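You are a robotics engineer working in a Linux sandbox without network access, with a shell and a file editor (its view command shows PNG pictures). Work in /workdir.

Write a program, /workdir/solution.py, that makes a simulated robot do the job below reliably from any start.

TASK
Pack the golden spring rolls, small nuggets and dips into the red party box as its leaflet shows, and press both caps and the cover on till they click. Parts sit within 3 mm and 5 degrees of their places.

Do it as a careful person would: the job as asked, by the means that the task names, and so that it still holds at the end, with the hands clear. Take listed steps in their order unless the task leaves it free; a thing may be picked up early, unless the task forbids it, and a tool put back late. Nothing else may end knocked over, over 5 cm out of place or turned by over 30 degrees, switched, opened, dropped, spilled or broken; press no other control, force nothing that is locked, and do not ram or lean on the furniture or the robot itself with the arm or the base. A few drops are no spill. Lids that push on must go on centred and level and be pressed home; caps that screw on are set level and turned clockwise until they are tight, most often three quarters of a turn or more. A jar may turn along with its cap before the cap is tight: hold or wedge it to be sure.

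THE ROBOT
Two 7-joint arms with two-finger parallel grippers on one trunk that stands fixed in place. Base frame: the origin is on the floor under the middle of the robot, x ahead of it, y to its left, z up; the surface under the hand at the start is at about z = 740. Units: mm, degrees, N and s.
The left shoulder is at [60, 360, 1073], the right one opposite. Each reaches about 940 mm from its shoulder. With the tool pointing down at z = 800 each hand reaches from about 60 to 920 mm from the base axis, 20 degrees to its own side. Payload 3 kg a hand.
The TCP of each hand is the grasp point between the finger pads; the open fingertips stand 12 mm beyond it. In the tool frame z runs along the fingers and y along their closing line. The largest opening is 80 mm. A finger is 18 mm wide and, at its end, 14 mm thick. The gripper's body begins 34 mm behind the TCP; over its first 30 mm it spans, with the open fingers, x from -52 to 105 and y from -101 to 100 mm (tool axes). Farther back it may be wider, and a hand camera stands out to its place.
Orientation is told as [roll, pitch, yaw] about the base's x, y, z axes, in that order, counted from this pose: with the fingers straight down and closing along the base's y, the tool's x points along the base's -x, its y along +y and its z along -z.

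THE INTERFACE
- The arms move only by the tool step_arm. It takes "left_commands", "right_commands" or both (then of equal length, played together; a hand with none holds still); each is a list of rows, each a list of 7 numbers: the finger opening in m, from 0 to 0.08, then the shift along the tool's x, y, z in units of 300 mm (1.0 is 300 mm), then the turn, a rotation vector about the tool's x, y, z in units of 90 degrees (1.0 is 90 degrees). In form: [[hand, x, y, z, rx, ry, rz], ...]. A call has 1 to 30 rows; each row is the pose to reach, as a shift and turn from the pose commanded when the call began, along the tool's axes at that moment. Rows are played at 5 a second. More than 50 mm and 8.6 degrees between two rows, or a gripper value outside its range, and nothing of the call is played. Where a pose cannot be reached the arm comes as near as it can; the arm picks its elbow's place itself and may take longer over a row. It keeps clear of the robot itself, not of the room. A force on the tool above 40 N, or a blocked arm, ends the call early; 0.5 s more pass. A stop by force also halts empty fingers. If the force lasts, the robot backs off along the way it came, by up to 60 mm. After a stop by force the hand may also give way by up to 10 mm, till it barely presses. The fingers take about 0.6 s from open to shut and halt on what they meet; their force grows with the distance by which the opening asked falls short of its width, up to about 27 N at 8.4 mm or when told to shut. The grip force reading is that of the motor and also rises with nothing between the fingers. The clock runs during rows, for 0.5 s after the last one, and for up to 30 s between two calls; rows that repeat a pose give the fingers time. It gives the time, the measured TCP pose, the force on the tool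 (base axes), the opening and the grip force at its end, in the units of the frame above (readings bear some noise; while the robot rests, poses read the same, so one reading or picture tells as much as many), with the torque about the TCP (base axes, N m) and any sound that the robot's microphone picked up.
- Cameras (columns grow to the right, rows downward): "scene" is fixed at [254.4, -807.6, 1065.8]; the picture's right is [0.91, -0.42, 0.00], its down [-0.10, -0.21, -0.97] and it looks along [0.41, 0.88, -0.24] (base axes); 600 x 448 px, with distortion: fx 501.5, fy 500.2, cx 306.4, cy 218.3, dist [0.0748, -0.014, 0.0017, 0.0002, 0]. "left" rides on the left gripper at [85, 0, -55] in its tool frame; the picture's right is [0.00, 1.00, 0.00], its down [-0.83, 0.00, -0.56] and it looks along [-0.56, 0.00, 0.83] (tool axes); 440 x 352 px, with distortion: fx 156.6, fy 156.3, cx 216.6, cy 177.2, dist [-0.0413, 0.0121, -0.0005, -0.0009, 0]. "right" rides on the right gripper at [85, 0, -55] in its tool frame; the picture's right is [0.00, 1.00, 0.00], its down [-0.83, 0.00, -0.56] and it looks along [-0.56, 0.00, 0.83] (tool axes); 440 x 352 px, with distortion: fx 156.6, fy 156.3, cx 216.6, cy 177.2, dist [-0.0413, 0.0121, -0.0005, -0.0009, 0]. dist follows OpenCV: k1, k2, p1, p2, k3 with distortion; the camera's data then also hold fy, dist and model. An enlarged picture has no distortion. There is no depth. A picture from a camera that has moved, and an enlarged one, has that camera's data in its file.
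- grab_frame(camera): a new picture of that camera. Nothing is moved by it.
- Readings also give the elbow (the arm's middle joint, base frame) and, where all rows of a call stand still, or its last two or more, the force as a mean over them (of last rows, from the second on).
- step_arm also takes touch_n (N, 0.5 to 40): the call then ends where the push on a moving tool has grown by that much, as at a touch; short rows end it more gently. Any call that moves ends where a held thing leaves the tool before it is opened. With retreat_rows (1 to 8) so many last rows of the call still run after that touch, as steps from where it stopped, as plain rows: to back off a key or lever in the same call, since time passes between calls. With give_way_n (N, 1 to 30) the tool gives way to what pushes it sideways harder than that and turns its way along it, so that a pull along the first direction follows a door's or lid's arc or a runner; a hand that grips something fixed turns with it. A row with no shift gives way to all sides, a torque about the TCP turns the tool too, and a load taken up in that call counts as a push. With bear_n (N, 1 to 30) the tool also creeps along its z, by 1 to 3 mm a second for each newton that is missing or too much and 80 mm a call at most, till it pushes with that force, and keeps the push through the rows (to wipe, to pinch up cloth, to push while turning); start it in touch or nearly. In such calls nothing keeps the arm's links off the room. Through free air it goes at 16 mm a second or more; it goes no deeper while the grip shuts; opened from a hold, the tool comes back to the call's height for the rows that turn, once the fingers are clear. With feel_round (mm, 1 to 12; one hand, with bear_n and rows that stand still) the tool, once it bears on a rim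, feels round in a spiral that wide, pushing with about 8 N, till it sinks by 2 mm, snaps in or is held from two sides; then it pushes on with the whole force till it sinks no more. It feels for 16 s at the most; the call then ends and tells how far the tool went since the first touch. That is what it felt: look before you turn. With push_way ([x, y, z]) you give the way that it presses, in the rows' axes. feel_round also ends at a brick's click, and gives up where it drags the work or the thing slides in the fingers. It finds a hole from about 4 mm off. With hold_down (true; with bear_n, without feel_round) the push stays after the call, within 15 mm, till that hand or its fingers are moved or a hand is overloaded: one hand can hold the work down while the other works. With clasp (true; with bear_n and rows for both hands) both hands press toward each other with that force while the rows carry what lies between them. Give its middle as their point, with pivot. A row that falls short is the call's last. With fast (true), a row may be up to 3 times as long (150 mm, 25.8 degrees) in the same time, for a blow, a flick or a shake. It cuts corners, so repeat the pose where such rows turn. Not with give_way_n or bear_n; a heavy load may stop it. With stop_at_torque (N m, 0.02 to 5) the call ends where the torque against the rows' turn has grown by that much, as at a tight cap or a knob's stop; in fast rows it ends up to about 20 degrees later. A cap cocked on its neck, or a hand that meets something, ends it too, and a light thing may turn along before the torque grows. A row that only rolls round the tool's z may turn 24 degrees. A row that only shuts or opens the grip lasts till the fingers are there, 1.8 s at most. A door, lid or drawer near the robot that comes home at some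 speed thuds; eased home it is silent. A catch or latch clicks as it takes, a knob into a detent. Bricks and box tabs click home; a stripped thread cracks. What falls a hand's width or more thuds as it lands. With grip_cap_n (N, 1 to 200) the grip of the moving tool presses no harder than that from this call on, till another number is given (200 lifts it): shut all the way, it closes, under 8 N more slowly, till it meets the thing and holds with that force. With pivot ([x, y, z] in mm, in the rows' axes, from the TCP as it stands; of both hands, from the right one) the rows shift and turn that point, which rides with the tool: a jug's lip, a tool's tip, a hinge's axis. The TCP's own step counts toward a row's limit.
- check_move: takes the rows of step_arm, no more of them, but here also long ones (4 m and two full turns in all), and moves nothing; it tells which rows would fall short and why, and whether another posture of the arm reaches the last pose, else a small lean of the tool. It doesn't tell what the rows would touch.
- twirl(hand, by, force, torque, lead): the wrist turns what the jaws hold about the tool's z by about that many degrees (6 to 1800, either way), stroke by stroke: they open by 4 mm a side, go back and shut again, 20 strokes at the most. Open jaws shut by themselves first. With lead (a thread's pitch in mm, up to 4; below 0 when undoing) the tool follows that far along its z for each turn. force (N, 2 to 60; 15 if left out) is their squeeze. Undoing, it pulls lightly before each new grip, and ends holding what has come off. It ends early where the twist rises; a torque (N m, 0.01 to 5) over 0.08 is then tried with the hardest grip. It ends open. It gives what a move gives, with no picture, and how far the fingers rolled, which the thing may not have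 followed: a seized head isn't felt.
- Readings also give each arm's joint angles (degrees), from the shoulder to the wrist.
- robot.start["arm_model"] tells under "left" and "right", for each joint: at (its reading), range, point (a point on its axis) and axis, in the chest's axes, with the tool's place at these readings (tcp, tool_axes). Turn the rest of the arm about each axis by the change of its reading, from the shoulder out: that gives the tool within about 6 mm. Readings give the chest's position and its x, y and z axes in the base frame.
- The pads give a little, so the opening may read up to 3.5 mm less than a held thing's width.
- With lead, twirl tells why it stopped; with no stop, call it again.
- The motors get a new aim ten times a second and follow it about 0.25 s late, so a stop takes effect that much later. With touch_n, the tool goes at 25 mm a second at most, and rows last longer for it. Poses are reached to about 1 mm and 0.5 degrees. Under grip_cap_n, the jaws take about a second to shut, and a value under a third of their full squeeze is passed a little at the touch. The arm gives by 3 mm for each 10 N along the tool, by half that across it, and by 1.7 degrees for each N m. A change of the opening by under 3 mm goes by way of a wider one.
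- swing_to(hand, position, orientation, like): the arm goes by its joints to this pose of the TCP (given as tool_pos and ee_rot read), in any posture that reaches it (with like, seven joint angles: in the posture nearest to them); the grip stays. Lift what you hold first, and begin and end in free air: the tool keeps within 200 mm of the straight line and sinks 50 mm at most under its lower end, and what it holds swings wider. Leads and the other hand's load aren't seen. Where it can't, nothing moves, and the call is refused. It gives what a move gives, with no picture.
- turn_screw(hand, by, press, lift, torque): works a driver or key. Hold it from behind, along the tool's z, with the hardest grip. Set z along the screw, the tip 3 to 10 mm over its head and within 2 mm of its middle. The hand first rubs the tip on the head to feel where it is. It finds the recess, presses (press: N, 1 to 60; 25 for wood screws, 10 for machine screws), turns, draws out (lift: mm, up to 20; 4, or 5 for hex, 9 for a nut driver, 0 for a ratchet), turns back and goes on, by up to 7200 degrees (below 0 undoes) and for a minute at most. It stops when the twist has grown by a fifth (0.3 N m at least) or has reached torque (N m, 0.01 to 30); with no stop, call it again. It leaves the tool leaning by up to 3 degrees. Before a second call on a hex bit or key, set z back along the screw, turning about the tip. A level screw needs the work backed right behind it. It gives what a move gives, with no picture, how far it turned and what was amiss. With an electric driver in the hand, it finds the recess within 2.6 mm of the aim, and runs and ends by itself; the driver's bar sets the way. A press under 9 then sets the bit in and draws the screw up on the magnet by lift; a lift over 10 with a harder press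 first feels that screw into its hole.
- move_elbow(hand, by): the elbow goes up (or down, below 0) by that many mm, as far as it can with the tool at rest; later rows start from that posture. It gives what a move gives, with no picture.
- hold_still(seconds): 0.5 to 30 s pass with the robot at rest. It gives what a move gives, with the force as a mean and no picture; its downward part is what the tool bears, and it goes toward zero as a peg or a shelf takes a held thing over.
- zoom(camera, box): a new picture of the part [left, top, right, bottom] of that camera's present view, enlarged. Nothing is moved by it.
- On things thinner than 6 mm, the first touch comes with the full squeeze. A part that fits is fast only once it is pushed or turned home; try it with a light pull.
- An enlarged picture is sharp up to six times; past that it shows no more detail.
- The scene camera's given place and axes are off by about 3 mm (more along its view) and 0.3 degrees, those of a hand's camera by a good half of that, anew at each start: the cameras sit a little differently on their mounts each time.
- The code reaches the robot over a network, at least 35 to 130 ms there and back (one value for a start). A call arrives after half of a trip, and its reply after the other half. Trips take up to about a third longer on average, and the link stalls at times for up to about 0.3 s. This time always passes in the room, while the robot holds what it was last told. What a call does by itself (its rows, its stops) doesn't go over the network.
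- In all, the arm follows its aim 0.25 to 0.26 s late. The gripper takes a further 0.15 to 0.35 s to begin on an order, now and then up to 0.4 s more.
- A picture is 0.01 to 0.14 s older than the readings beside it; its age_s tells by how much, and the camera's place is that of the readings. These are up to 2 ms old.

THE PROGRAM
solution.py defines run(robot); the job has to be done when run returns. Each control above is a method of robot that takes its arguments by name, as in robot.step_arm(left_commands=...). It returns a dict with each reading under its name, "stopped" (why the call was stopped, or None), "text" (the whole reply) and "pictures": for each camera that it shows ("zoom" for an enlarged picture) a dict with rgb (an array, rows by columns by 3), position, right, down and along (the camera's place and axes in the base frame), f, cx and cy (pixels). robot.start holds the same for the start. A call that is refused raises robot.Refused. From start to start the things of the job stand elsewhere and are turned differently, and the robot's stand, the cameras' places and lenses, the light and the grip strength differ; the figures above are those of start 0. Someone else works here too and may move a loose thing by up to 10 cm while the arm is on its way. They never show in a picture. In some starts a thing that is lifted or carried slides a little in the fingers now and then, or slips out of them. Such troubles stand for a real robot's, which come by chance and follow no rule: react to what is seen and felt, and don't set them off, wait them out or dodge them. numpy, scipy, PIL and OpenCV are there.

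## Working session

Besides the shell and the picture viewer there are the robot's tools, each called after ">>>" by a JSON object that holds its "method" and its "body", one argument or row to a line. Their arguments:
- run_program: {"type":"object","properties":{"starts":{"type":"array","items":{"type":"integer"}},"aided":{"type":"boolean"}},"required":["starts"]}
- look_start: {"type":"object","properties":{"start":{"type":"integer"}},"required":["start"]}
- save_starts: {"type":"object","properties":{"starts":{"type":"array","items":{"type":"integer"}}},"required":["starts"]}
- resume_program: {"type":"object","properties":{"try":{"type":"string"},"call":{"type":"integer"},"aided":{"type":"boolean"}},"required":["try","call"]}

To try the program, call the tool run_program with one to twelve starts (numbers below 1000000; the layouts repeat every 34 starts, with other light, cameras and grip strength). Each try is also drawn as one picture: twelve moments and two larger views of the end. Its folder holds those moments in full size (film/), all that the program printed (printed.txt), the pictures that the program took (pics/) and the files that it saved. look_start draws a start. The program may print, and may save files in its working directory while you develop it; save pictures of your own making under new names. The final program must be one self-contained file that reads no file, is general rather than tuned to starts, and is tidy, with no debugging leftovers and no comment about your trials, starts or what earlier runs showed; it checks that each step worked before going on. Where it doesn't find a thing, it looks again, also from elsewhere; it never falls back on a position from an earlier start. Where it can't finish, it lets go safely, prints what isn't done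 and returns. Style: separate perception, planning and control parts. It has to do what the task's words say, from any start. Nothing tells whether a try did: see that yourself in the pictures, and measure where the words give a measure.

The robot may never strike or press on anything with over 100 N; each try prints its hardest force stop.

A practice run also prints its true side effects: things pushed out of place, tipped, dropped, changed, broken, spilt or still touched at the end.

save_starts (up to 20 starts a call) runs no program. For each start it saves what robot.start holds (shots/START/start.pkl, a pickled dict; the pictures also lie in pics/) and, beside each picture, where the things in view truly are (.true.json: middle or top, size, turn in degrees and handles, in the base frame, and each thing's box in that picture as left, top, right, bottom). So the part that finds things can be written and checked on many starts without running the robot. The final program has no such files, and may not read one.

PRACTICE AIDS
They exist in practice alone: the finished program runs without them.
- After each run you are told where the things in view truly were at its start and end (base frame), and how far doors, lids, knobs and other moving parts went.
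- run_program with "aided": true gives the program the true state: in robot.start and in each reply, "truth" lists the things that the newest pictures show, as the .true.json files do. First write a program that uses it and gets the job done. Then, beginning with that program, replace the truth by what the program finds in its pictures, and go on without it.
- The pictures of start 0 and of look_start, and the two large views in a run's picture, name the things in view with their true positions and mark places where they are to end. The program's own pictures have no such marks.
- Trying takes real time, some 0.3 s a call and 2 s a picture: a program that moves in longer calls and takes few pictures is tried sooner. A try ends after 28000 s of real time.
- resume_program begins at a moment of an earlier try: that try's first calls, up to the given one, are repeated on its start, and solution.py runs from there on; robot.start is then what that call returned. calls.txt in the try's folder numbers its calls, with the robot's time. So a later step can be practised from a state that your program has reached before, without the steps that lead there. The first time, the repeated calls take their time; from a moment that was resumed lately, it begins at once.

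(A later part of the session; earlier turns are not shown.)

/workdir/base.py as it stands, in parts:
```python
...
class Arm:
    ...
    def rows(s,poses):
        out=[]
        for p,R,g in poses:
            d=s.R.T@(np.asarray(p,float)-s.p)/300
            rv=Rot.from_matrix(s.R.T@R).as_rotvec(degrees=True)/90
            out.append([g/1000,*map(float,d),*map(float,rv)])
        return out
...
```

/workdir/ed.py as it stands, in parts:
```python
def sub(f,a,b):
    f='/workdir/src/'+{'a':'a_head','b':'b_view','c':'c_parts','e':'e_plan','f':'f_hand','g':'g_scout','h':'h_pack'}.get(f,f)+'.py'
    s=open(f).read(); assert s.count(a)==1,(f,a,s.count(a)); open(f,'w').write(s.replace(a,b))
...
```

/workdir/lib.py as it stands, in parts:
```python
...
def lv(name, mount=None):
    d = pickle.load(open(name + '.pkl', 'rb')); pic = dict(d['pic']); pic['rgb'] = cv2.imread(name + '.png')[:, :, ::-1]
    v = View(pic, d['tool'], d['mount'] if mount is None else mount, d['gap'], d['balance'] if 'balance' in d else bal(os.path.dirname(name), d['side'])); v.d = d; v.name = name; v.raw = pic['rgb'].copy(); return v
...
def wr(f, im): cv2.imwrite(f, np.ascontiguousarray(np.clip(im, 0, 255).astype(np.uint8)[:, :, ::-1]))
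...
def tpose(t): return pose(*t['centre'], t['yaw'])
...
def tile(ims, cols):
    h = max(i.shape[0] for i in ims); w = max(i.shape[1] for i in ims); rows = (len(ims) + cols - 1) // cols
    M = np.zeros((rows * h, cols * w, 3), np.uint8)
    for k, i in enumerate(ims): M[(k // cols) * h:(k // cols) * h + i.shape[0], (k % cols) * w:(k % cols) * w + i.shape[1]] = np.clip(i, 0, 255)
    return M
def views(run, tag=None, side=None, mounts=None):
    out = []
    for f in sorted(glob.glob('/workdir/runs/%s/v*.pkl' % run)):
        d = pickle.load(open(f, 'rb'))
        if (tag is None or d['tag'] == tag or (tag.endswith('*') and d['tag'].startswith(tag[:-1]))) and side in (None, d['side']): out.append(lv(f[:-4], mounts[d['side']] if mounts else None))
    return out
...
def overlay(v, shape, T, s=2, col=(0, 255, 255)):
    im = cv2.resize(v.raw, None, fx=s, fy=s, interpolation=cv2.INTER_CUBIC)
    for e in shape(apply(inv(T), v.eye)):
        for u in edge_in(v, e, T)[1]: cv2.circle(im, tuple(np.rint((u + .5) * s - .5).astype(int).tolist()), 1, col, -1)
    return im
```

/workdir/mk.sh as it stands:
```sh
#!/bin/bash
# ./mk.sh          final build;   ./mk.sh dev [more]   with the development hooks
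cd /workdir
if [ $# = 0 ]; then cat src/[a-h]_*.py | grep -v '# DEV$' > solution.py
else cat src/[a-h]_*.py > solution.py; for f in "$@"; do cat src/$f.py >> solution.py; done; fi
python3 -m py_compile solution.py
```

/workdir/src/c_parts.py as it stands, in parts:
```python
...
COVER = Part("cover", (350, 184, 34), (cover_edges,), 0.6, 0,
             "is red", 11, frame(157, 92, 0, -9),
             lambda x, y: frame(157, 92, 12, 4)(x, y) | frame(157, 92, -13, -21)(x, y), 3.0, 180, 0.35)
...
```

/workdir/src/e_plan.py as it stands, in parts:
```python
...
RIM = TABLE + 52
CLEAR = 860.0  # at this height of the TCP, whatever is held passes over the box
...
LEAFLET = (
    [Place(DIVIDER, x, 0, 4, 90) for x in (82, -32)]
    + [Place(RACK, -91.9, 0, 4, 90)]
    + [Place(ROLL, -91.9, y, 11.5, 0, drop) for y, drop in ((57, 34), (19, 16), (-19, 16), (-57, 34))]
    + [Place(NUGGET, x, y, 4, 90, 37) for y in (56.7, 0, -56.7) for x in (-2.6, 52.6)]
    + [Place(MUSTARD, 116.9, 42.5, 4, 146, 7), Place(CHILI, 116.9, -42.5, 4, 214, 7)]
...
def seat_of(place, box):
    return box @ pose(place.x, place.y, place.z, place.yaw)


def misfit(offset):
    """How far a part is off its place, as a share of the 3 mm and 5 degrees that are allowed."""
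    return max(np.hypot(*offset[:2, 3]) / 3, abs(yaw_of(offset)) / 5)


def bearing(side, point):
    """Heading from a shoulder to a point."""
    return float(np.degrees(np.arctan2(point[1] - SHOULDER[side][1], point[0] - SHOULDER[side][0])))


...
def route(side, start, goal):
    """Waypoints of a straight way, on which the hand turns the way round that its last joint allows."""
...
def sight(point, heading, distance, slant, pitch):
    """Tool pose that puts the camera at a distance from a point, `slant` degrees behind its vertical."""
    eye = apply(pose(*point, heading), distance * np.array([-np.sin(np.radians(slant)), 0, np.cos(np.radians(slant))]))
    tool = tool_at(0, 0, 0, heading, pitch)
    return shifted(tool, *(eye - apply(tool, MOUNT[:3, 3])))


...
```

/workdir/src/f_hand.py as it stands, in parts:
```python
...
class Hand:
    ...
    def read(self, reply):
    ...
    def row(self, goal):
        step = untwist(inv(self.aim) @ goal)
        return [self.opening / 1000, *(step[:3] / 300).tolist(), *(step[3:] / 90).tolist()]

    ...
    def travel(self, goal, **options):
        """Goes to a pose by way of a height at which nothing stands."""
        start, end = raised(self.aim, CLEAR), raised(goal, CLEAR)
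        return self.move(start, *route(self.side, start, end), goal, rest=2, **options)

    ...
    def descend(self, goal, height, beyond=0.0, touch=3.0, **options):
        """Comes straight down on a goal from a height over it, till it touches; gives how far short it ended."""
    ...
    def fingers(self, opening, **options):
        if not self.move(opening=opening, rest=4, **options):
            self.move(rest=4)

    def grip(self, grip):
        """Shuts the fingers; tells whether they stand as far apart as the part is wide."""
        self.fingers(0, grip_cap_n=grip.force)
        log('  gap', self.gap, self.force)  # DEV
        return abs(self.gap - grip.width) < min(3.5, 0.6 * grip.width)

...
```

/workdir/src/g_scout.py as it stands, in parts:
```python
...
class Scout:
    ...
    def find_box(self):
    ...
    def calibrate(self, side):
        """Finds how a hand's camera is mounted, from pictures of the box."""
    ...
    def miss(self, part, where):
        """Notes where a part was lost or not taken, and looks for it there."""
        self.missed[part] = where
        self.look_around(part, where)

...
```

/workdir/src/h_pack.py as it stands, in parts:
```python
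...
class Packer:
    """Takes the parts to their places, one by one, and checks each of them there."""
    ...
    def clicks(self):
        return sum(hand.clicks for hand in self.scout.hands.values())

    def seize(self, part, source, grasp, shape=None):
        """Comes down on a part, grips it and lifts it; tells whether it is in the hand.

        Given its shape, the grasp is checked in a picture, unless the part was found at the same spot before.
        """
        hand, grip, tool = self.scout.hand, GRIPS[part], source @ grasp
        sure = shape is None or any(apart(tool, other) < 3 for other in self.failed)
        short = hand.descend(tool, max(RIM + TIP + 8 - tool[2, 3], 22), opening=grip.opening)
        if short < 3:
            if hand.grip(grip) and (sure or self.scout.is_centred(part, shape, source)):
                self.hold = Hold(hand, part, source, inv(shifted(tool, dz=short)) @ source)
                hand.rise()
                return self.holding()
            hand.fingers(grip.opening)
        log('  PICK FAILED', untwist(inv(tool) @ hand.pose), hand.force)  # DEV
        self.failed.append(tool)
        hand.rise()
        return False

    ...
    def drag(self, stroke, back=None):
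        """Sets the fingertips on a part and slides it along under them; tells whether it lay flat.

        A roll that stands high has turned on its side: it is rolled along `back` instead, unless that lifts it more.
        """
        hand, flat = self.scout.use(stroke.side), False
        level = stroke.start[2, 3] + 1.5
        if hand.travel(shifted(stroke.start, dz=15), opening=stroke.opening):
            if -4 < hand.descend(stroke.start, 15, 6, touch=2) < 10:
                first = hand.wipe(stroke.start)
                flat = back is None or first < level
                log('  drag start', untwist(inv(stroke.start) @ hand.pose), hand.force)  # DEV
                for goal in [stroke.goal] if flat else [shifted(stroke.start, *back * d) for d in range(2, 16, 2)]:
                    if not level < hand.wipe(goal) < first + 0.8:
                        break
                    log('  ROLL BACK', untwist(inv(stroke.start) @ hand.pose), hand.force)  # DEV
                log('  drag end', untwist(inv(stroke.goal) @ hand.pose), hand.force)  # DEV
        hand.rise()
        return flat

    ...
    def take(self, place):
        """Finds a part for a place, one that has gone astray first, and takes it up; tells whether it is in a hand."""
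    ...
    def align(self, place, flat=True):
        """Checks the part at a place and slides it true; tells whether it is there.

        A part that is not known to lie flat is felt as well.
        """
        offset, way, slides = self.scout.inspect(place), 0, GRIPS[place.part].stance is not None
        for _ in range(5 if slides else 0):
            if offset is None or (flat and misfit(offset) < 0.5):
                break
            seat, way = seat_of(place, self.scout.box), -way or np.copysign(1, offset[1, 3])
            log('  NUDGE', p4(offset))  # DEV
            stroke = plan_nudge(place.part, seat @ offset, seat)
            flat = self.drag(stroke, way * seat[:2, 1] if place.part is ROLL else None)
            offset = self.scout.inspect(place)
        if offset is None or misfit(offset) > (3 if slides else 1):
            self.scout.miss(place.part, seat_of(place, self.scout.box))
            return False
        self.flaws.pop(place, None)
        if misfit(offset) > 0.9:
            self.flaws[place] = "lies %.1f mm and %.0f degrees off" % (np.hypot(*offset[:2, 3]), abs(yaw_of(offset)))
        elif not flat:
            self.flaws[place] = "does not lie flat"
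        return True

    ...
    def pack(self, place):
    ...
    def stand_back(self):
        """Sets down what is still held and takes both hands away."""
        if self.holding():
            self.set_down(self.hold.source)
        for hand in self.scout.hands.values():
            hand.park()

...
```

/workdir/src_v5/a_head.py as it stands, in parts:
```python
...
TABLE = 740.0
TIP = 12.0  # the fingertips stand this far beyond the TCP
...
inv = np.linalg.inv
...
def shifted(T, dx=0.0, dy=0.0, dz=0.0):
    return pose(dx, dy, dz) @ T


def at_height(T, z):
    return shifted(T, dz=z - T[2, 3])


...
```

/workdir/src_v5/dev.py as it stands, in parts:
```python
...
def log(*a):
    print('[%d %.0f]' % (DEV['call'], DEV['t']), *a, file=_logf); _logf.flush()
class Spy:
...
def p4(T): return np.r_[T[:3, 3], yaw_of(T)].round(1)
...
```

```bash
cd /workdir && cat ed.py && python3 - <<'E'
from ed import *
sub('h','''        level = stroke.start[2, 3] + 1.5
        if hand.travel(shifted(stroke.start, dz=15), opening=stroke.opening):
            if -4 < hand.descend(stroke.start, 15, 6, touch=2) < 10:''','''        level, height = stroke.start[2, 3] + 1.5, headroom(stroke.start)
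        if hand.travel(shifted(stroke.start, dz=height), opening=stroke.opening):
            if -4 < hand.descend(stroke.start, height, 6, touch=2) < 10:''')
sub('h','hand.descend(tool, max(RIM + TIP + 8 - tool[2, 3], 22), opening=grip.opening)','hand.descend(tool, headroom(tool), opening=grip.opening)')
sub('h','if offset is None or (flat and misfit(offset) < 0.5):','if offset is None or (flat and misfit(offset) < 0.5) or np.hypot(*offset[:2, 3]) > 18:')
sub('e','''def bearing(side, point):''','''def headroom(tool):
    """From how far over a tool pose the hand feels its way down: its fingertips start clear of the box's rim."""
    return max(RIM + TIP + 8 - tool[2, 3], 22)


def bearing(side, point):''')
E
cat > src/x_drop6.py <<'E'


def run(robot):
    robot = Spy(robot)
    rng = np.random.default_rng(int(abs(robot.start['left_tool_pos'][0]) * 10) + 5)
    p = Packer(robot); s = p.scout
    s.find_box()
    for side in ("right", "left"): s.calibrate(side)
    place = LEAFLET[-1]
    if not any(p.take(place) for _ in range(4)): return
    h = p.hold.hand
    goal = sight(s.box[:3, 3], 0, 330, 8, 10) if rng.random() < 0.6 else at_height(seat_of(place, s.box) @ inv(p.hold.offset), CLEAR)
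    path = [h.aim] + route(h.side, h.aim, goal) + [goal] * 3
    k = int(rng.integers(2, len(path) - 3)); rows = []
    for i, q in enumerate(path[:k + 3]):
        h.opening = 0 if i < k else 30; rows.append(h.row(q))
    h.read(h.robot.step_arm(**{h.side + '_commands': rows})); h.aim = h.pose
    h.fingers(0); log('  TEST DROP row', k, 'of', len(path), p4(h.pose), 'box', p4(s.box))
    p.hold = None
    try:
        s.miss(COVER, h.pose)
        p.pack(place)
    except Unfinished as e:
        print('Stopped', e)
    p.stand_back()
    print('clicks', p.clicks(), p.flaws)
E
./mk.sh dev x_drop6; grep -n "hover\|^def sight" -A0 src/*.py | head
```

```text
def sub(f,a,b):
    f='/workdir/src/'+{'a':'a_head','b':'b_view','c':'c_parts','e':'e_plan','f':'f_hand','g':'g_scout','h':'h_pack'}.get(f,f)+'.py'
    s=open(f).read(); assert s.count(a)==1,(f,a,s.count(a)); open(f,'w').write(s.replace(a,b))
def cut(f,a,b,new):
    f='/workdir/src/'+{'a':'a_head','b':'b_view','c':'c_parts','e':'e_plan','f':'f_hand','g':'g_scout','h':'h_pack'}.get(f,f)+'.py'
    s=open(f).read(); assert s.count(a)==1,(f,a,s.count(a)); i=s.index(a); j=s.index(b,i+len(a)); open(f,'w').write(s[:i]+new+s[j:])
src/e_plan.py:112:def sight(point, heading, distance, slant, pitch):
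--
src/exp1.py:37:    def hover(h, name, goal):
src/exp1.py:38:        g = at_height(S['box'] @ goal, 860); h.move(g, rest=2); DEV['tag'] = 'hover ' + name; seebox(h); report(name, h.pose @ DOWN); h.look(h.pose[:3, 3], 2); log('  gap', h.gap)
--
src/exp1.py:44:        goal = tool_at(x, 0, 44, 90); hover(L, 'divider', goal); g = S['box'] @ goal
--
src/exp1.py:50:    goal = tool_at(-92, 0, 21, 90); hover(L, 'rack', goal); g = S['box'] @ goal
--
src/exp1.py:56:        goal = tool_at(-92, y + off, 47, 0); hover(h, 'spring', goal); g = S['box'] @ goal
```

>>> {"method": "run_program", "body": {
  "starts": [442,443,444,445,446,447,448,449,450,451],
  "aided": true
}}

```text
start 442: the program ran to its end; ended at 193 s after 100 calls; force stops 0; side effects: none; picture: runs/054_start442/film.png
truly, at the start (base frame, mm): party box middle [557.0, 101.0, 766.0], turned -82.0 degrees; gold divider middle [552.0, 339.0, 768.0], turned -102.0 degrees; gold divider middle [546.0, 310.0, 768.0], turned -102.0 degrees; roll rack middle [751.0, 270.0, 749.0], turned 3.0 degrees; golden spring roll middle [503.0, -166.0, 755.0], turned 13.0 degrees; golden spring roll middle [515.0, -213.0, 755.0], turned 8.0 degrees; golden spring roll middle [520.0, -261.0, 755.0], turned 12.0 degrees; golden spring roll middle [531.0, -307.0, 755.0], turned 7.0 degrees; small nugget middle [601.0, -157.0, 754.0], turned 18.0 degrees; small nugget middle [612.0, -220.0, 754.0], turned 0.0 degrees; small nugget middle [624.0, -283.0, 754.0], turned 14.0 degrees; small nugget middle [668.0, -145.0, 754.0], turned 4.0 degrees; small nugget middle [679.0, -208.0, 754.0], turned 22.0 degrees; small nugget middle [690.0, -271.0, 754.0], turned 7.0 degrees; chili dip cup middle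 [725.0, 114.0, 756.0], turned -82.0 degrees; mustard dip cup middle [739.0, -36.0, 756.0], turned -117.0 degrees
truly, at the end (base frame, mm): party box middle [558.0, 101.0, 766.0], turned -82.0 degrees; gold divider middle [553.0, 336.0, 768.0], turned -101.0 degrees; gold divider middle [545.0, 307.0, 768.0], turned -101.0 degrees; roll rack middle [751.0, 270.0, 749.0], turned 3.0 degrees; golden spring roll middle [503.0, -166.0, 755.0], turned 13.0 degrees; golden spring roll middle [515.0, -213.0, 755.0], turned 8.0 degrees; golden spring roll middle [520.0, -261.0, 755.0], turned 12.0 degrees; golden spring roll middle [531.0, -307.0, 755.0], turned 7.0 degrees; small nugget middle [601.0, -157.0, 754.0], turned 18.0 degrees; small nugget middle [612.0, -220.0, 754.0], turned 0.0 degrees; small nugget middle [624.0, -283.0, 754.0], turned 14.0 degrees; small nugget middle [668.0, -145.0, 754.0], turned 4.0 degrees; small nugget middle [679.0, -208.0, 754.0], turned 22.0 degrees; small nugget middle [690.0, -271.0, 754.0], turned 7.0 degrees; chili dip cup middle [725.0, 114.0, 756.0], turned -82.0 degrees; mustard dip cup middle [739.0, -36.0, 756.0], turned -117.0 degrees
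clicks 1 {}

start 443: the program ran to its end; ended at 254 s after 130 calls; force stops 0; side effects: none; picture: runs/054_start443/film.png
truly, at the start (base frame, mm): party box middle [608.0, 131.0, 766.0], turned -89.0 degrees; gold divider middle [618.0, 343.0, 768.0], turned -90.0 degrees; gold divider middle [618.0, 313.0, 768.0], turned -90.0 degrees; roll rack middle [775.0, 178.0, 749.0], turned -1.0 degrees; golden spring roll middle [577.0, -112.0, 755.0], turned 2.0 degrees; golden spring roll middle [580.0, -160.0, 755.0], turned -3.0 degrees; golden spring roll middle [576.0, -208.0, 755.0], turned 1.0 degrees; golden spring roll middle [578.0, -256.0, 755.0], turned -4.0 degrees; small nugget middle [675.0, -122.0, 754.0], turned 7.0 degrees; small nugget middle [674.0, -186.0, 754.0], turned -11.0 degrees; small nugget middle [673.0, -250.0, 754.0], turned 3.0 degrees; small nugget middle [743.0, -123.0, 754.0], turned -7.0 degrees; small nugget middle [742.0, -187.0, 754.0], turned 11.0 degrees; small nugget middle [741.0, -251.0, 754.0], turned -4.0 degrees; chili dip cup middle [764.0, 44.0, 756.0], turned -89.0 degrees; mustard dip cup middle [755.0, -29.0, 756.0], turned -90.0 degrees
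truly, at the end (base frame, mm): party box middle [607.0, 132.0, 766.0], turned -89.0 degrees; gold divider middle [618.0, 343.0, 768.0], turned -90.0 degrees; gold divider middle [618.0, 313.0, 768.0], turned -90.0 degrees; roll rack middle [775.0, 178.0, 749.0], turned -1.0 degrees; golden spring roll middle [577.0, -112.0, 755.0], turned 2.0 degrees; golden spring roll middle [580.0, -160.0, 755.0], turned -3.0 degrees; golden spring roll middle [576.0, -208.0, 755.0], turned 1.0 degrees; golden spring roll middle [578.0, -256.0, 755.0], turned -4.0 degrees; small nugget middle [675.0, -122.0, 754.0], turned 7.0 degrees; small nugget middle [674.0, -186.0, 754.0], turned -11.0 degrees; small nugget middle [673.0, -250.0, 754.0], turned 3.0 degrees; small nugget middle [743.0, -123.0, 754.0], turned -7.0 degrees; small nugget middle [742.0, -187.0, 754.0], turned 11.0 degrees; small nugget middle [741.0, -251.0, 754.0], turned -4.0 degrees; chili dip cup middle [764.0, 44.0, 756.0], turned -89.0 degrees; mustard dip cup middle [755.0, -29.0, 756.0], turned -90.0 degrees
clicks 1 {}

start 444: the program ran to its end; ended at 267 s after 137 calls; force stops 0; side effects: none; picture: runs/054_start444/film.png
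truly, at the start (base frame, mm): party box middle [562.0, 119.0, 766.0], turned -88.0 degrees; gold divider middle [576.0, 342.0, 768.0], turned -99.0 degrees; gold divider middle [572.0, 313.0, 768.0], turned -99.0 degrees; roll rack middle [770.0, 205.0, 749.0], turned -1.0 degrees; golden spring roll middle [585.0, -141.0, 755.0], turned 10.0 degrees; golden spring roll middle [594.0, -188.0, 755.0], turned 5.0 degrees; golden spring roll middle [597.0, -236.0, 755.0], turned 9.0 degrees; golden spring roll middle [606.0, -284.0, 755.0], turned 4.0 degrees; small nugget middle [683.0, -136.0, 754.0], turned 15.0 degrees; small nugget middle [691.0, -200.0, 754.0], turned -3.0 degrees; small nugget middle [699.0, -263.0, 754.0], turned 11.0 degrees; small nugget middle [750.0, -128.0, 754.0], turned 1.0 degrees; small nugget middle [759.0, -191.0, 754.0], turned 19.0 degrees; small nugget middle [767.0, -255.0, 754.0], turned 4.0 degrees; chili dip cup middle [706.0, 57.0, 756.0], turned -111.0 degrees; mustard dip cup middle [804.0, 17.0, 756.0], turned -100.0 degrees
truly, at the end (base frame, mm): party box middle [564.0, 119.0, 766.0], turned -88.0 degrees; gold divider middle [576.0, 342.0, 768.0], turned -99.0 degrees; gold divider middle [572.0, 313.0, 768.0], turned -99.0 degrees; roll rack middle [770.0, 205.0, 749.0], turned -1.0 degrees; golden spring roll middle [585.0, -141.0, 755.0], turned 10.0 degrees; golden spring roll middle [594.0, -188.0, 755.0], turned 5.0 degrees; golden spring roll middle [597.0, -236.0, 755.0], turned 9.0 degrees; golden spring roll middle [606.0, -284.0, 755.0], turned 4.0 degrees; small nugget middle [683.0, -136.0, 754.0], turned 15.0 degrees; small nugget middle [691.0, -200.0, 754.0], turned -3.0 degrees; small nugget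 middle [699.0, -263.0, 754.0], turned 11.0 degrees; small nugget middle [750.0, -128.0, 754.0], turned 1.0 degrees; small nugget middle [759.0, -191.0, 754.0], turned 19.0 degrees; small nugget middle [767.0, -255.0, 754.0], turned 4.0 degrees; chili dip cup middle [706.0, 57.0, 756.0], turned -111.0 degrees; mustard dip cup middle [804.0, 17.0, 756.0], turned -100.0 degrees
clicks 1 {}

start 445: the program ran to its end; ended at 187 s after 101 calls; force stops 0; side effects: none; picture: runs/054_start445/film.png
truly, at the start (base frame, mm): party box middle [579.0, 99.0, 766.0], turned -90.0 degrees; gold divider middle [558.0, 333.0, 768.0], turned -94.0 degrees; gold divider middle [556.0, 303.0, 768.0], turned -94.0 degrees; roll rack middle [761.0, 190.0, 749.0], turned 0.0 degrees; golden spring roll middle [551.0, -123.0, 755.0], turned -1.0 degrees; golden spring roll middle [551.0, -171.0, 755.0], turned -6.0 degrees; golden spring roll middle [544.0, -218.0, 755.0], turned -2.0 degrees; golden spring roll middle [544.0, -266.0, 755.0], turned -7.0 degrees; small nugget middle [648.0, -138.0, 754.0], turned 4.0 degrees; small nugget middle [644.0, -201.0, 754.0], turned -14.0 degrees; small nugget middle [639.0, -265.0, 754.0], turned 0.0 degrees; small nugget middle [716.0, -143.0, 754.0], turned -10.0 degrees; small nugget middle [711.0, -206.0, 754.0], turned 8.0 degrees; small nugget middle [707.0, -270.0, 754.0], turned -7.0 degrees; chili dip cup middle [736.0, 61.0, 756.0], turned -97.0 degrees; mustard dip cup middle [752.0, -32.0, 756.0], turned -76.0 degrees
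truly, at the end (base frame, mm): party box middle [578.0, 100.0, 766.0], turned -90.0 degrees; gold divider middle [561.0, 333.0, 768.0], turned -95.0 degrees; gold divider middle [556.0, 303.0, 768.0], turned -94.0 degrees; roll rack middle [761.0, 190.0, 749.0], turned 0.0 degrees; golden spring roll middle [551.0, -123.0, 755.0], turned -1.0 degrees; golden spring roll middle [551.0, -171.0, 755.0], turned -6.0 degrees; golden spring roll middle [544.0, -218.0, 755.0], turned -2.0 degrees; golden spring roll middle [544.0, -266.0, 755.0], turned -7.0 degrees; small nugget middle [648.0, -138.0, 754.0], turned 4.0 degrees; small nugget middle [644.0, -201.0, 754.0], turned -14.0 degrees; small nugget middle [639.0, -265.0, 754.0], turned 0.0 degrees; small nugget middle [716.0, -143.0, 754.0], turned -10.0 degrees; small nugget middle [711.0, -206.0, 754.0], turned 8.0 degrees; small nugget middle [707.0, -270.0, 754.0], turned -7.0 degrees; chili dip cup middle [736.0, 61.0, 756.0], turned -97.0 degrees; mustard dip cup middle [752.0, -32.0, 756.0], turned -76.0 degrees
clicks 1 {}

start 446: the program ran to its end; ended at 773 s after 516 calls; force stops 0; side effects: none; picture: runs/054_start446/film.png
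truly, at the start (base frame, mm): party box middle [618.0, 98.0, 766.0], turned -89.0 degrees; gold divider middle [710.0, 341.0, 768.0], turned -91.0 degrees; gold divider middle [709.0, 311.0, 768.0], turned -91.0 degrees; roll rack middle [780.0, 190.0, 749.0], turned 0.0 degrees; golden spring roll middle [567.0, -122.0, 755.0], turned 3.0 degrees; golden spring roll middle [570.0, -170.0, 755.0], turned -2.0 degrees; golden spring roll middle [568.0, -218.0, 755.0], turned 2.0 degrees; golden spring roll middle [571.0, -266.0, 755.0], turned -3.0 degrees; small nugget middle [665.0, -130.0, 754.0], turned 8.0 degrees; small nugget middle [666.0, -194.0, 754.0], turned -10.0 degrees; small nugget middle [666.0, -258.0, 754.0], turned 4.0 degrees; small nugget middle [733.0, -130.0, 754.0], turned -6.0 degrees; small nugget middle [734.0, -194.0, 754.0], turned 12.0 degrees; small nugget middle [734.0, -258.0, 754.0], turned -3.0 degrees; chili dip cup middle [801.0, 58.0, 756.0], turned -75.0 degrees; mustard dip cup middle [766.0, -33.0, 756.0], turned -92.0 degrees
truly, at the end (base frame, mm): party box middle [616.0, 107.0, 766.0], turned -88.0 degrees; gold divider middle [710.0, 341.0, 768.0], turned -91.0 degrees; gold divider middle [709.0, 311.0, 768.0], turned -91.0 degrees; roll rack middle [780.0, 190.0, 749.0], turned 0.0 degrees; golden spring roll middle [567.0, -122.0, 755.0], turned 3.0 degrees; golden spring roll middle [570.0, -170.0, 755.0], turned -2.0 degrees; golden spring roll middle [568.0, -218.0, 755.0], turned 2.0 degrees; golden spring roll middle [571.0, -266.0, 755.0], turned -3.0 degrees; small nugget middle [665.0, -130.0, 754.0], turned 8.0 degrees; small nugget middle [666.0, -194.0, 754.0], turned -10.0 degrees; small nugget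 middle [666.0, -258.0, 754.0], turned 4.0 degrees; small nugget middle [733.0, -130.0, 754.0], turned -6.0 degrees; small nugget middle [734.0, -194.0, 754.0], turned 12.0 degrees; small nugget middle [734.0, -258.0, 754.0], turned -3.0 degrees; chili dip cup middle [801.0, 58.0, 756.0], turned -75.0 degrees; mustard dip cup middle [766.0, -33.0, 756.0], turned -92.0 degrees
clicks 1 {}

start 447: the program ran to its end; ended at 185 s after 99 calls; force stops 0; side effects: none; picture: runs/054_start447/film.png
truly, at the start (base frame, mm): party box middle [573.0, 126.0, 766.0], turned -94.0 degrees; gold divider middle [692.0, 343.0, 768.0], turned -91.0 degrees; gold divider middle [692.0, 313.0, 768.0], turned -91.0 degrees; roll rack middle [764.0, 203.0, 749.0], turned 0.0 degrees; golden spring roll middle [508.0, -103.0, 755.0], turned -2.0 degrees; golden spring roll middle [507.0, -151.0, 755.0], turned -7.0 degrees; golden spring roll middle [500.0, -198.0, 755.0], turned -3.0 degrees; golden spring roll middle [499.0, -246.0, 755.0], turned -8.0 degrees; small nugget middle [605.0, -119.0, 754.0], turned 3.0 degrees; small nugget middle [599.0, -183.0, 754.0], turned -15.0 degrees; small nugget middle [594.0, -246.0, 754.0], turned -1.0 degrees; small nugget middle [672.0, -124.0, 754.0], turned -11.0 degrees; small nugget middle [667.0, -188.0, 754.0], turned 7.0 degrees; small nugget middle [662.0, -252.0, 754.0], turned -8.0 degrees; chili dip cup middle [743.0, 71.0, 756.0], turned -90.0 degrees; mustard dip cup middle [777.0, -91.0, 756.0], turned -121.0 degrees
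truly, at the end (base frame, mm): party box middle [574.0, 127.0, 766.0], turned -95.0 degrees; gold divider middle [694.0, 340.0, 768.0], turned -91.0 degrees; gold divider middle [693.0, 313.0, 768.0], turned -92.0 degrees; roll rack middle [764.0, 203.0, 749.0], turned 0.0 degrees; golden spring roll middle [508.0, -103.0, 755.0], turned -2.0 degrees; golden spring roll middle [507.0, -151.0, 755.0], turned -7.0 degrees; golden spring roll middle [500.0, -198.0, 755.0], turned -3.0 degrees; golden spring roll middle [499.0, -246.0, 755.0], turned -8.0 degrees; small nugget middle [605.0, -119.0, 754.0], turned 3.0 degrees; small nugget middle [599.0, -183.0, 754.0], turned -15.0 degrees; small nugget middle [594.0, -246.0, 754.0], turned -1.0 degrees; small nugget middle [672.0, -124.0, 754.0], turned -11.0 degrees; small nugget middle [667.0, -188.0, 754.0], turned 7.0 degrees; small nugget middle [662.0, -252.0, 754.0], turned -8.0 degrees; chili dip cup middle [743.0, 71.0, 756.0], turned -90.0 degrees; mustard dip cup middle [777.0, -91.0, 756.0], turned -121.0 degrees
clicks 1 {}

start 448: the program ran to its end; ended at 187 s after 103 calls; force stops 0; side effects: none; picture: runs/054_start448/film.png
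truly, at the start (base frame, mm): party box middle [579.0, 115.0, 766.0], turned -92.0 degrees; gold divider middle [654.0, 345.0, 768.0], turned -95.0 degrees; gold divider middle [651.0, 315.0, 768.0], turned -95.0 degrees; roll rack middle [761.0, 183.0, 749.0], turned -4.0 degrees; golden spring roll middle [493.0, -113.0, 755.0], turned -12.0 degrees; golden spring roll middle [484.0, -160.0, 755.0], turned -17.0 degrees; golden spring roll middle [469.0, -206.0, 755.0], turned -13.0 degrees; golden spring roll middle [459.0, -253.0, 755.0], turned -18.0 degrees; small nugget middle [586.0, -145.0, 754.0], turned -7.0 degrees; small nugget middle [570.0, -207.0, 754.0], turned -25.0 degrees; small nugget middle [553.0, -269.0, 754.0], turned -11.0 degrees; small nugget middle [652.0, -163.0, 754.0], turned -21.0 degrees; small nugget middle [635.0, -224.0, 754.0], turned -3.0 degrees; small nugget middle [619.0, -286.0, 754.0], turned -18.0 degrees; chili dip cup middle [759.0, 56.0, 756.0], turned -79.0 degrees; mustard dip cup middle [766.0, -31.0, 756.0], turned -93.0 degrees
truly, at the end (base frame, mm): party box middle [579.0, 115.0, 766.0], turned -92.0 degrees; gold divider middle [656.0, 347.0, 768.0], turned -95.0 degrees; gold divider middle [651.0, 315.0, 768.0], turned -95.0 degrees; roll rack middle [761.0, 183.0, 749.0], turned -4.0 degrees; golden spring roll middle [493.0, -113.0, 755.0], turned -12.0 degrees; golden spring roll middle [484.0, -160.0, 755.0], turned -17.0 degrees; golden spring roll middle [469.0, -206.0, 755.0], turned -13.0 degrees; golden spring roll middle [459.0, -253.0, 755.0], turned -18.0 degrees; small nugget middle [586.0, -145.0, 754.0], turned -7.0 degrees; small nugget middle [570.0, -207.0, 754.0], turned -25.0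 degrees; small nugget middle [553.0, -269.0, 754.0], turned -11.0 degrees; small nugget middle [652.0, -163.0, 754.0], turned -21.0 degrees; small nugget middle [635.0, -224.0, 754.0], turned -3.0 degrees; small nugget middle [619.0, -286.0, 754.0], turned -18.0 degrees; chili dip cup middle [759.0, 56.0, 756.0], turned -79.0 degrees; mustard dip cup middle [766.0, -31.0, 756.0], turned -93.0 degrees
clicks 1 {}

start 449: the program ran to its end; ended at 196 s after 103 calls; force stops 0; side effects: none; picture: runs/054_start449/film.png
truly, at the start (base frame, mm): party box middle [568.0, 115.0, 766.0], turned -74.0 degrees; gold divider middle [618.0, 343.0, 768.0], turned -90.0 degrees; gold divider middle [618.0, 313.0, 768.0], turned -90.0 degrees; roll rack middle [770.0, 186.0, 749.0], turned -2.0 degrees; golden spring roll middle [597.0, -132.0, 755.0], turned 7.0 degrees; golden spring roll middle [603.0, -180.0, 755.0], turned 2.0 degrees; golden spring roll middle [603.0, -228.0, 755.0], turned 6.0 degrees; golden spring roll middle [609.0, -275.0, 755.0], turned 1.0 degrees; small nugget middle [695.0, -134.0, 754.0], turned 12.0 degrees; small nugget middle [699.0, -197.0, 754.0], turned -6.0 degrees; small nugget middle [703.0, -261.0, 754.0], turned 8.0 degrees; small nugget middle [763.0, -129.0, 754.0], turned -2.0 degrees; small nugget middle [767.0, -193.0, 754.0], turned 16.0 degrees; small nugget middle [771.0, -257.0, 754.0], turned 1.0 degrees; chili dip cup middle [750.0, 54.0, 756.0], turned -79.0 degrees; mustard dip cup middle [742.0, -34.0, 756.0], turned -91.0 degrees
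truly, at the end (base frame, mm): party box middle [569.0, 116.0, 766.0], turned -75.0 degrees; gold divider middle [622.0, 344.0, 768.0], turned -90.0 degrees; gold divider middle [618.0, 313.0, 768.0], turned -90.0 degrees; roll rack middle [770.0, 186.0, 749.0], turned -2.0 degrees; golden spring roll middle [597.0, -132.0, 755.0], turned 7.0 degrees; golden spring roll middle [603.0, -180.0, 755.0], turned 2.0 degrees; golden spring roll middle [603.0, -228.0, 755.0], turned 6.0 degrees; golden spring roll middle [609.0, -275.0, 755.0], turned 1.0 degrees; small nugget middle [695.0, -134.0, 754.0], turned 12.0 degrees; small nugget middle [699.0, -197.0, 754.0], turned -6.0 degrees; small nugget middle [703.0, -261.0, 754.0], turned 8.0 degrees; small nugget middle [763.0, -129.0, 754.0], turned -2.0 degrees; small nugget middle [767.0, -193.0, 754.0], turned 16.0 degrees; small nugget middle [771.0, -257.0, 754.0], turned 1.0 degrees; chili dip cup middle [750.0, 54.0, 756.0], turned -79.0 degrees; mustard dip cup middle [742.0, -34.0, 756.0], turned -91.0 degrees
clicks 1 {}

start 450: the program ran to its end; ended at 181 s after 96 calls; force stops 0; side effects: none; picture: runs/054_start450/film.png
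truly, at the start (base frame, mm): party box middle [604.0, 123.0, 766.0], turned -89.0 degrees; gold divider middle [640.0, 337.0, 768.0], turned -90.0 degrees; gold divider middle [640.0, 307.0, 768.0], turned -90.0 degrees; roll rack middle [774.0, 206.0, 749.0], turned 2.0 degrees; golden spring roll middle [569.0, -128.0, 755.0], turned 6.0 degrees; golden spring roll middle [575.0, -176.0, 755.0], turned 1.0 degrees; golden spring roll middle [575.0, -224.0, 755.0], turned 5.0 degrees; golden spring roll middle [580.0, -272.0, 755.0], turned 0.0 degrees; small nugget middle [667.0, -130.0, 754.0], turned 11.0 degrees; small nugget middle [671.0, -194.0, 754.0], turned -7.0 degrees; small nugget middle [675.0, -258.0, 754.0], turned 7.0 degrees; small nugget middle [735.0, -126.0, 754.0], turned -3.0 degrees; small nugget middle [739.0, -190.0, 754.0], turned 15.0 degrees; small nugget middle [743.0, -254.0, 754.0], turned 0.0 degrees; chili dip cup middle [785.0, 53.0, 756.0], turned -104.0 degrees; mustard dip cup middle [737.0, -20.0, 756.0], turned -92.0 degrees
truly, at the end (base frame, mm): party box middle [605.0, 124.0, 766.0], turned -89.0 degrees; gold divider middle [640.0, 334.0, 768.0], turned -90.0 degrees; gold divider middle [640.0, 306.0, 768.0], turned -91.0 degrees; roll rack middle [774.0, 206.0, 749.0], turned 2.0 degrees; golden spring roll middle [569.0, -128.0, 755.0], turned 6.0 degrees; golden spring roll middle [575.0, -176.0, 755.0], turned 1.0 degrees; golden spring roll middle [575.0, -224.0, 755.0], turned 5.0 degrees; golden spring roll middle [580.0, -272.0, 755.0], turned 0.0 degrees; small nugget middle [667.0, -130.0, 754.0], turned 11.0 degrees; small nugget middle [671.0, -194.0, 754.0], turned -7.0 degrees; small nugget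 middle [675.0, -258.0, 754.0], turned 7.0 degrees; small nugget middle [735.0, -126.0, 754.0], turned -3.0 degrees; small nugget middle [739.0, -190.0, 754.0], turned 15.0 degrees; small nugget middle [743.0, -254.0, 754.0], turned 0.0 degrees; chili dip cup middle [785.0, 53.0, 756.0], turned -104.0 degrees; mustard dip cup middle [737.0, -20.0, 756.0], turned -92.0 degrees
clicks 1 {}

start 451: the program ran to its end; ended at 188 s after 102 calls; force stops 0; side effects: none; picture: runs/054_start451/film.png
truly, at the start (base frame, mm): party box middle [586.0, 119.0, 766.0], turned -88.0 degrees; gold divider middle [586.0, 342.0, 768.0], turned -79.0 degrees; gold divider middle [592.0, 313.0, 768.0], turned -79.0 degrees; roll rack middle [771.0, 206.0, 749.0], turned -6.0 degrees; golden spring roll middle [506.0, -143.0, 755.0], turned 2.0 degrees; golden spring roll middle [509.0, -191.0, 755.0], turned -3.0 degrees; golden spring roll middle [505.0, -239.0, 755.0], turned 1.0 degrees; golden spring roll middle [508.0, -287.0, 755.0], turned -4.0 degrees; small nugget middle [604.0, -152.0, 754.0], turned 7.0 degrees; small nugget middle [603.0, -216.0, 754.0], turned -11.0 degrees; small nugget middle [603.0, -280.0, 754.0], turned 3.0 degrees; small nugget middle [672.0, -153.0, 754.0], turned -7.0 degrees; small nugget middle [671.0, -217.0, 754.0], turned 11.0 degrees; small nugget middle [671.0, -281.0, 754.0], turned -4.0 degrees; chili dip cup middle [755.0, 76.0, 756.0], turned -75.0 degrees; mustard dip cup middle [764.0, -66.0, 756.0], turned -76.0 degrees
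truly, at the end (base frame, mm): party box middle [586.0, 118.0, 766.0], turned -88.0 degrees; gold divider middle [586.0, 342.0, 768.0], turned -79.0 degrees; gold divider middle [592.0, 313.0, 768.0], turned -79.0 degrees; roll rack middle [771.0, 206.0, 749.0], turned -6.0 degrees; golden spring roll middle [506.0, -143.0, 755.0], turned 2.0 degrees; golden spring roll middle [509.0, -191.0, 755.0], turned -3.0 degrees; golden spring roll middle [505.0, -239.0, 755.0], turned 1.0 degrees; golden spring roll middle [508.0, -287.0, 755.0], turned -4.0 degrees; small nugget middle [604.0, -152.0, 754.0], turned 7.0 degrees; small nugget middle [603.0, -216.0, 754.0], turned -11.0 degrees; small nugget middle [603.0, -280.0, 754.0], turned 3.0 degrees; small nugget middle [672.0, -153.0, 754.0], turned -7.0 degrees; small nugget middle [671.0, -217.0, 754.0], turned 11.0 degrees; small nugget middle [671.0, -281.0, 754.0], turned -4.0 degrees; chili dip cup middle [755.0, 76.0, 756.0], turned -75.0 degrees; mustard dip cup middle [764.0, -66.0, 756.0], turned -76.0 degrees
clicks 1 {}
```

```bash
cd /workdir; for s in 442 443 444 445 446 447 448 449 450 451; do echo "## $s: $(grep -E 'TEST|RESCUE|FAILED|CAUGHT|SURVEY' runs/054_start$s/log.txt | awk '{print $3}' | sort | uniq -c | tr '\n' ' ')"; done; sed -n '/TEST DROP/,$p' runs/054_start446/log.txt | grep -v "press \[" | grep -v "TOUCH" | sed 's/  */ /g' | cut -c1-150 | head -70
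```

```text
## 442:       1 RESCUE       1 SURVEY       1 TEST 
## 443:       1 RESCUE       1 SURVEY       1 TEST 
## 444:       1 RESCUE       1 SURVEY       1 TEST 
## 445:       1 RESCUE       1 SURVEY       1 TEST 
## 446:      20 CAUGHT       2 PUT       4 RESCUE       1 SURVEY       1 TEST 
## 447:       1 RESCUE       1 SURVEY       1 TEST 
## 448:       1 RESCUE       1 SURVEY       1 TEST 
## 449:       1 RESCUE       1 SURVEY       1 TEST 
## 450:       1 RESCUE       1 SURVEY       1 TEST 
## 451:       1 RESCUE       1 SURVEY       1 TEST 
[67 122] TEST DROP row 12 of 16 [614.3 98. 860.1 -89. ] box [618. 98.3 740. -89. ]
[69 127] around cover [[595.3, 73.0]]
[69 127] == cover (0, 0, 44, 0, 0.0)
[75 135] fallen v023 [616.1 109.6 791.9 -86.7] [ 0.1 -0.1 100. ] 1.00 [0.5 0.2 0.3 0.4 0.3 0.1] True
[75 135] fallen v023 [616.1 109.6 791.9 -86.7] [ 0.1 -0.1 100. ] 1.00 [0.5 0.2 0.3 0.4 0.3 0.1] True
[75 135] fallen v023 [616.1 109.6 791.9 -86.7] [ 0.1 -0.1 100. ] 1.00 [0.5 0.2 0.3 0.4 0.3 0.1] True
[75 135] truth []
[75 135] RESCUE right cover [616.1 109.7 820.9 93.3]
[88 163] descend [ 0.2 0.2 0.3 0.4 -0. 0. ] [ 0.1 -0.4 -0.3]
[89 166] gap 13.8 [ 0.3 -0.1 -0.6]
[93 172] follow box v026 [13.6 -0. 0. 0. ] 0.70 [1.3 0.5 0.4] T[-13.3 -0. 0. 0. ] t0
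[94 178] held T?
[100 185] descend [-0.7 0. -3.5 0. -0.5 0.1] [ 0.3 -0.6 -0.1]
[110 196] CAUGHT (0, 0) 3.2506652952458808
[116 204] descend [ 1.2 -0. -3. 0.2 -0.5 -0.3] [-0.9 -1.2 0.1]
[126 216] CAUGHT (1.8, 0) 3.35171451477936
[131 222] descend [-1. -1.2 -3.8 -0. -0.3 -0. ] [-0.4 0.1 -1. ]
[141 233] CAUGHT (-1.8, 0) 3.2507962382742335
[145 239] descend [-1.5 -0.5 -4.3 0. -0.2 0.1] [ 0.4 -0.1 -0.5]
[153 248] CAUGHT (0, 1.8) 3.3513210249312806
[159 255] descend [ 1.1 -1.1 -3.6 0.2 -0.3 0.1] [ 0.8 -0.5 0.2]
[169 267] CAUGHT (0, -1.8) 3.0513210249312124
[173 272] descend [ 1.2 -0.6 -3.2 0.2 -0.5 -0.2] [0. 0.2 0.1]
[182 282] CAUGHT (3.6, 0) 3.150577542434462
[186 288] descend [-0.4 -0.4 -3.2 -0. -0.1 -0.2] [-0.2 0.1 -0.6]
[195 298] CAUGHT (-3.6, 0) 3.250403230507459
[201 306] descend [-0.2 0.1 -4.1 0.1 -0.1 -0. ] [-0.1 -1. -1.6]
[211 317] CAUGHT (0, 3.6) 3.45057754243453
[217 324] descend [ 0.9 0.7 -8. 0.3 0.2 -0.1] [ 0. 0.8 -0.6]
[226 334] CAUGHT (0, -3.6) 7.8513647100155595
[226 334] PUT FAILED True [615.3 84.4 820.6 91. ]
[233 343] descend [ 0.6 -1.4 -0.2 -0. 0.2 -0.2] [-0.1 0.3 0.1]
[234 345] let go 29.8 [-0.2 0. -0.3]
[240 356] around cover [[601.2, 65.9]]
[246 364] fallen v028 [617.5 109.1 791.9 -86.5] [ 3.2 5.5 99.8] 1.00 [0.5 0.2 0.3 0.4 0.3 0.1] True
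[246 364] fallen v028 [617.5 109.1 791.9 -86.5] [ 3.2 5.5 99.8] 1.00 [0.5 0.2 0.3 0.4 0.3 0.1] True
[246 364] fallen v028 [617.5 109.1 791.9 -86.5] [ 3.2 5.5 99.8] 1.00 [0.5 0.2 0.3 0.4 0.3 0.1] True
[246 364] truth []
[246 364] RESCUE right cover [615.9 109.9 820.9 93.5]
[257 392] descend [-0.2 0.1 0.2 -0.1 -0.1 0. ] [-0.2 0.2 -0.5]
[258 395] gap 13.8 [-0.4 -0.4 1.5]
[262 401] follow box v031 [ 1.6 2.5 0. -0. ] 0.69 [1.3 0.5 0.4] T[-18.9 0.6 0. 0.1] t0
[263 407] held T?
[269 414] descend [-0.3 0.3 -3.5 0.2 -0.5 -0.2] [-0.2 0. 0.9]
[278 424] CAUGHT (0, 0) 3.46070642417817
[281 429] descend [ 0.8 1. -3.4 0. -0.3 0.2] [-1.4 -0.3 0. ]
[291 441] CAUGHT (1.8, 0) 3.161152271030687
[293 444] descend [-0.2 -0.8 -3.5 0.1 -0. -0.2] [-0.2 -0.1 -0.1]
[303 456] CAUGHT (-1.8, 0) 3.360643026988896
[308 462] descend [ 0.9 0.1 -3.5 0.1 -0.2 -0.2] [ 0.3 -0.2 0.3]
[317 472] CAUGHT (0, 1.8) 3.161152271030687
[321 478] descend [ 0. -0.6 -3.3 -0.2 -0.3 -0.2] [-0.5 -1.3 1.1]
[330 488] CAUGHT (0, -1.8) 3.160464673102865
[336 495] descend [ 1.8 -1.1 -7.8 -0.6 0.1 -0.1] [ 0.8 0.4 -0.5]
[345 505] CAUGHT (3.6, 0) 7.560973920404422
[348 509] descend [ 0.2 0.1 -7.9 0.2 0.1 -0.1] [ 0.1 1.3 -0.1]
[358 521] CAUGHT (-3.6, 0) 7.860520179171203
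[364 528] descend [ 0.5 0.1 -7.8 0. -0. 0.2] [0.2 0.9 1.4]
[373 538] CAUGHT (0, 3.6) 7.660464673102865
[379 545] descend [-0.5 0.3 -6.5 -0.3 -0.2 -0.4] [-0.2 0.2 -1.6]
[392 560] CAUGHT (0, -3.6) 2.9608537244891977
[392 560] PUT FAILED True [619.5 84.3 815.8 91.2]
[396 566] descend [-0.3 2.1 2.8 0.1 -0.2 0.3] [-0.1 -0.2 -0.7]
[397 568] let go 29.8 [0. 0.4 0. ]
[403 579] around cover [[600.7, 73.3]]
[409 587] fallen v033 [615.4 109.2 788.9 -86.8] [ 1. 5.6 99.8] 1.00 [0.5 0.3 0.3 0.4 0.3 0.1] True
[409 587] fallen v033 [615.4 109.2 788.9 -86.8] [ 1. 5.6 99.8] 1.00 [0.5 0.3 0.3 0.4 0.3 0.1] True
[409 587] truth []
[409 587] RESCUE right cover [613.8 109.4 817.9 93.2]
[422 618] descend [ 0.3 0.4 -1.1 0.2 0.1 0. ] [-0.2 -0.7 -0.4]
```

```bash
cd /workdir && grep -h "follow box" runs/054_*/log.txt runs/050_*/log.txt | sed 's/  */ /g' | cut -c1-130; python3 - <<'E'
from lib import *
ims=[]
for r,n in (('054_start446','v026'),('054_start446','v031'),('054_start442',None),('054_start447',None)):
    v=lv('runs/%s/%s'%(r,n)) if n else views(r,'hover cover')[-1]
    t=[t for t in v.d['truth'] if 'party box' in t['name']][0]
    T=at_height(tpose(t),TABLE)
    ims.append(overlay(v,box_edges,T,s=1.5))
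wr('o.png',tile(ims,2))
E
```

```text
[86 164] follow box v026 [ 0.1 0.4 0. -0. ] 0.85 [0.8 0.5 0.4] T[-0.4 -0.7 0. -0.5] t0
[113 218] follow box v032 [-0.1 0. 0. -0.3] 0.91 [0.7 0.5 0.3] T[ 0.1 -0.1 0. 0. ] t0
[122 237] follow box v037 [ 0.3 0.2 0. -0.1] 0.83 [0.7 0.6 0.4] T[-0.4 -0.5 0. -0.2] t0
[86 158] follow box v026 [-0.3 0.2 0. 0. ] 0.82 [0.9 0.5 0.4] T[0.3 0.1 0. 0. ] t0
[93 172] follow box v026 [13.6 -0. 0. 0. ] 0.70 [1.3 0.5 0.4] T[-13.3 -0. 0. 0. ] t0
[262 401] follow box v031 [ 1.6 2.5 0. -0. ] 0.69 [1.3 0.5 0.4] T[-18.9 0.6 0. 0.1] t0
[427 626] follow box v036 [ 0.8 -3.6 0. 0.6] 0.62 [1.6 0.5 0.4] T[-24.7 0.5 0. 0.4] t0
[499 740] follow box v043 [-25.9 -0.2 0. 0.1] 0.93 [0.7 0.5 0.3] T[ 0.2 -0.3 0. 0.3] t0
[78 148] follow box v025 [-0.5 -0. 0. -0. ] 0.83 [0.8 0.5 0.4] T[ 0.3 -0.6 0. 0.6] t0
[88 159] follow box v026 [-0. 0. 0. 0.] 0.84 [0.7 0.5 0.4] T[ 0.3 -0.1 0. 0.2] t0
[91 170] follow box v026 [ 0. 0.1 0. -0.1] 0.91 [0.8 0.5 0.3] T[ 0.3 -0.8 0. 0.5] t0
[81 152] follow box v026 [ 0.4 -0.2 0. -0.1] 0.91 [0.7 0.5 0.3] T[-0. -0. 0. 0.4] t0
[90 162] follow box v026 [ 0.3 -0.3 0. 0.1] 0.87 [0.7 0.5 0.4] T[-0.5 0.7 0. 0.3] t0
[812 1419] follow box v163 [-0. 0. 0. -0.] 0.88 [0.8 0.5 0.4] T[ 0.2 -0.5 0. 0.5] t0
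[893 1553] follow box v167 [-0.6 -0.3 0. 0.2] 0.85 [0.7 0.5 0.4] T[ 0.5 0. 0. -0.2] t0
[588 1073] follow box v118 [-0.4 -0.4 0. -0. ] 0.94 [0.8 0.5 0.3] T[0.3 0.5 0. 0.1] t0
[618 1127] follow box v129 [0.1 0.3 0. 0. ] 0.93 [0.8 0.5 0.3] T[0.3 0.2 0. 0.1] t0
[644 1171] follow box v140 [-0.1 0.1 0. -0. ] 0.93 [0.8 0.5 0.3] T[0.4 0.1 0. 0.1] t0
[853 1522] follow box v173 [-0.3 -0.3 0. 0.2] 0.79 [0.8 0.6 0.4] T[ 0.9 -0.8 0. -0.6] t0
[882 1590] follow box v172 [-0.1 -0. 0. -0. ] 0.84 [0.8 0.5 0.4] T[0.1 0.1 0. 0. ] t0
[764 1306] follow box v160 [ 0.4 -0.2 0. -0.3] 0.78 [0.8 0.6 0.4] T[-0.1 0.1 0. -0.1] t0
[1052 1884] follow box v191 [-0.1 0.2 0. -0.1] 0.78 [0.8 0.6 0.4] T[-0.2 0.2 0. -0.3] t0
[817 1496] follow box v168 [-0.5 -0.6 0. 0.1] 0.85 [0.8 0.5 0.4] T[0.4 0.3 0. 0.1] t0
```

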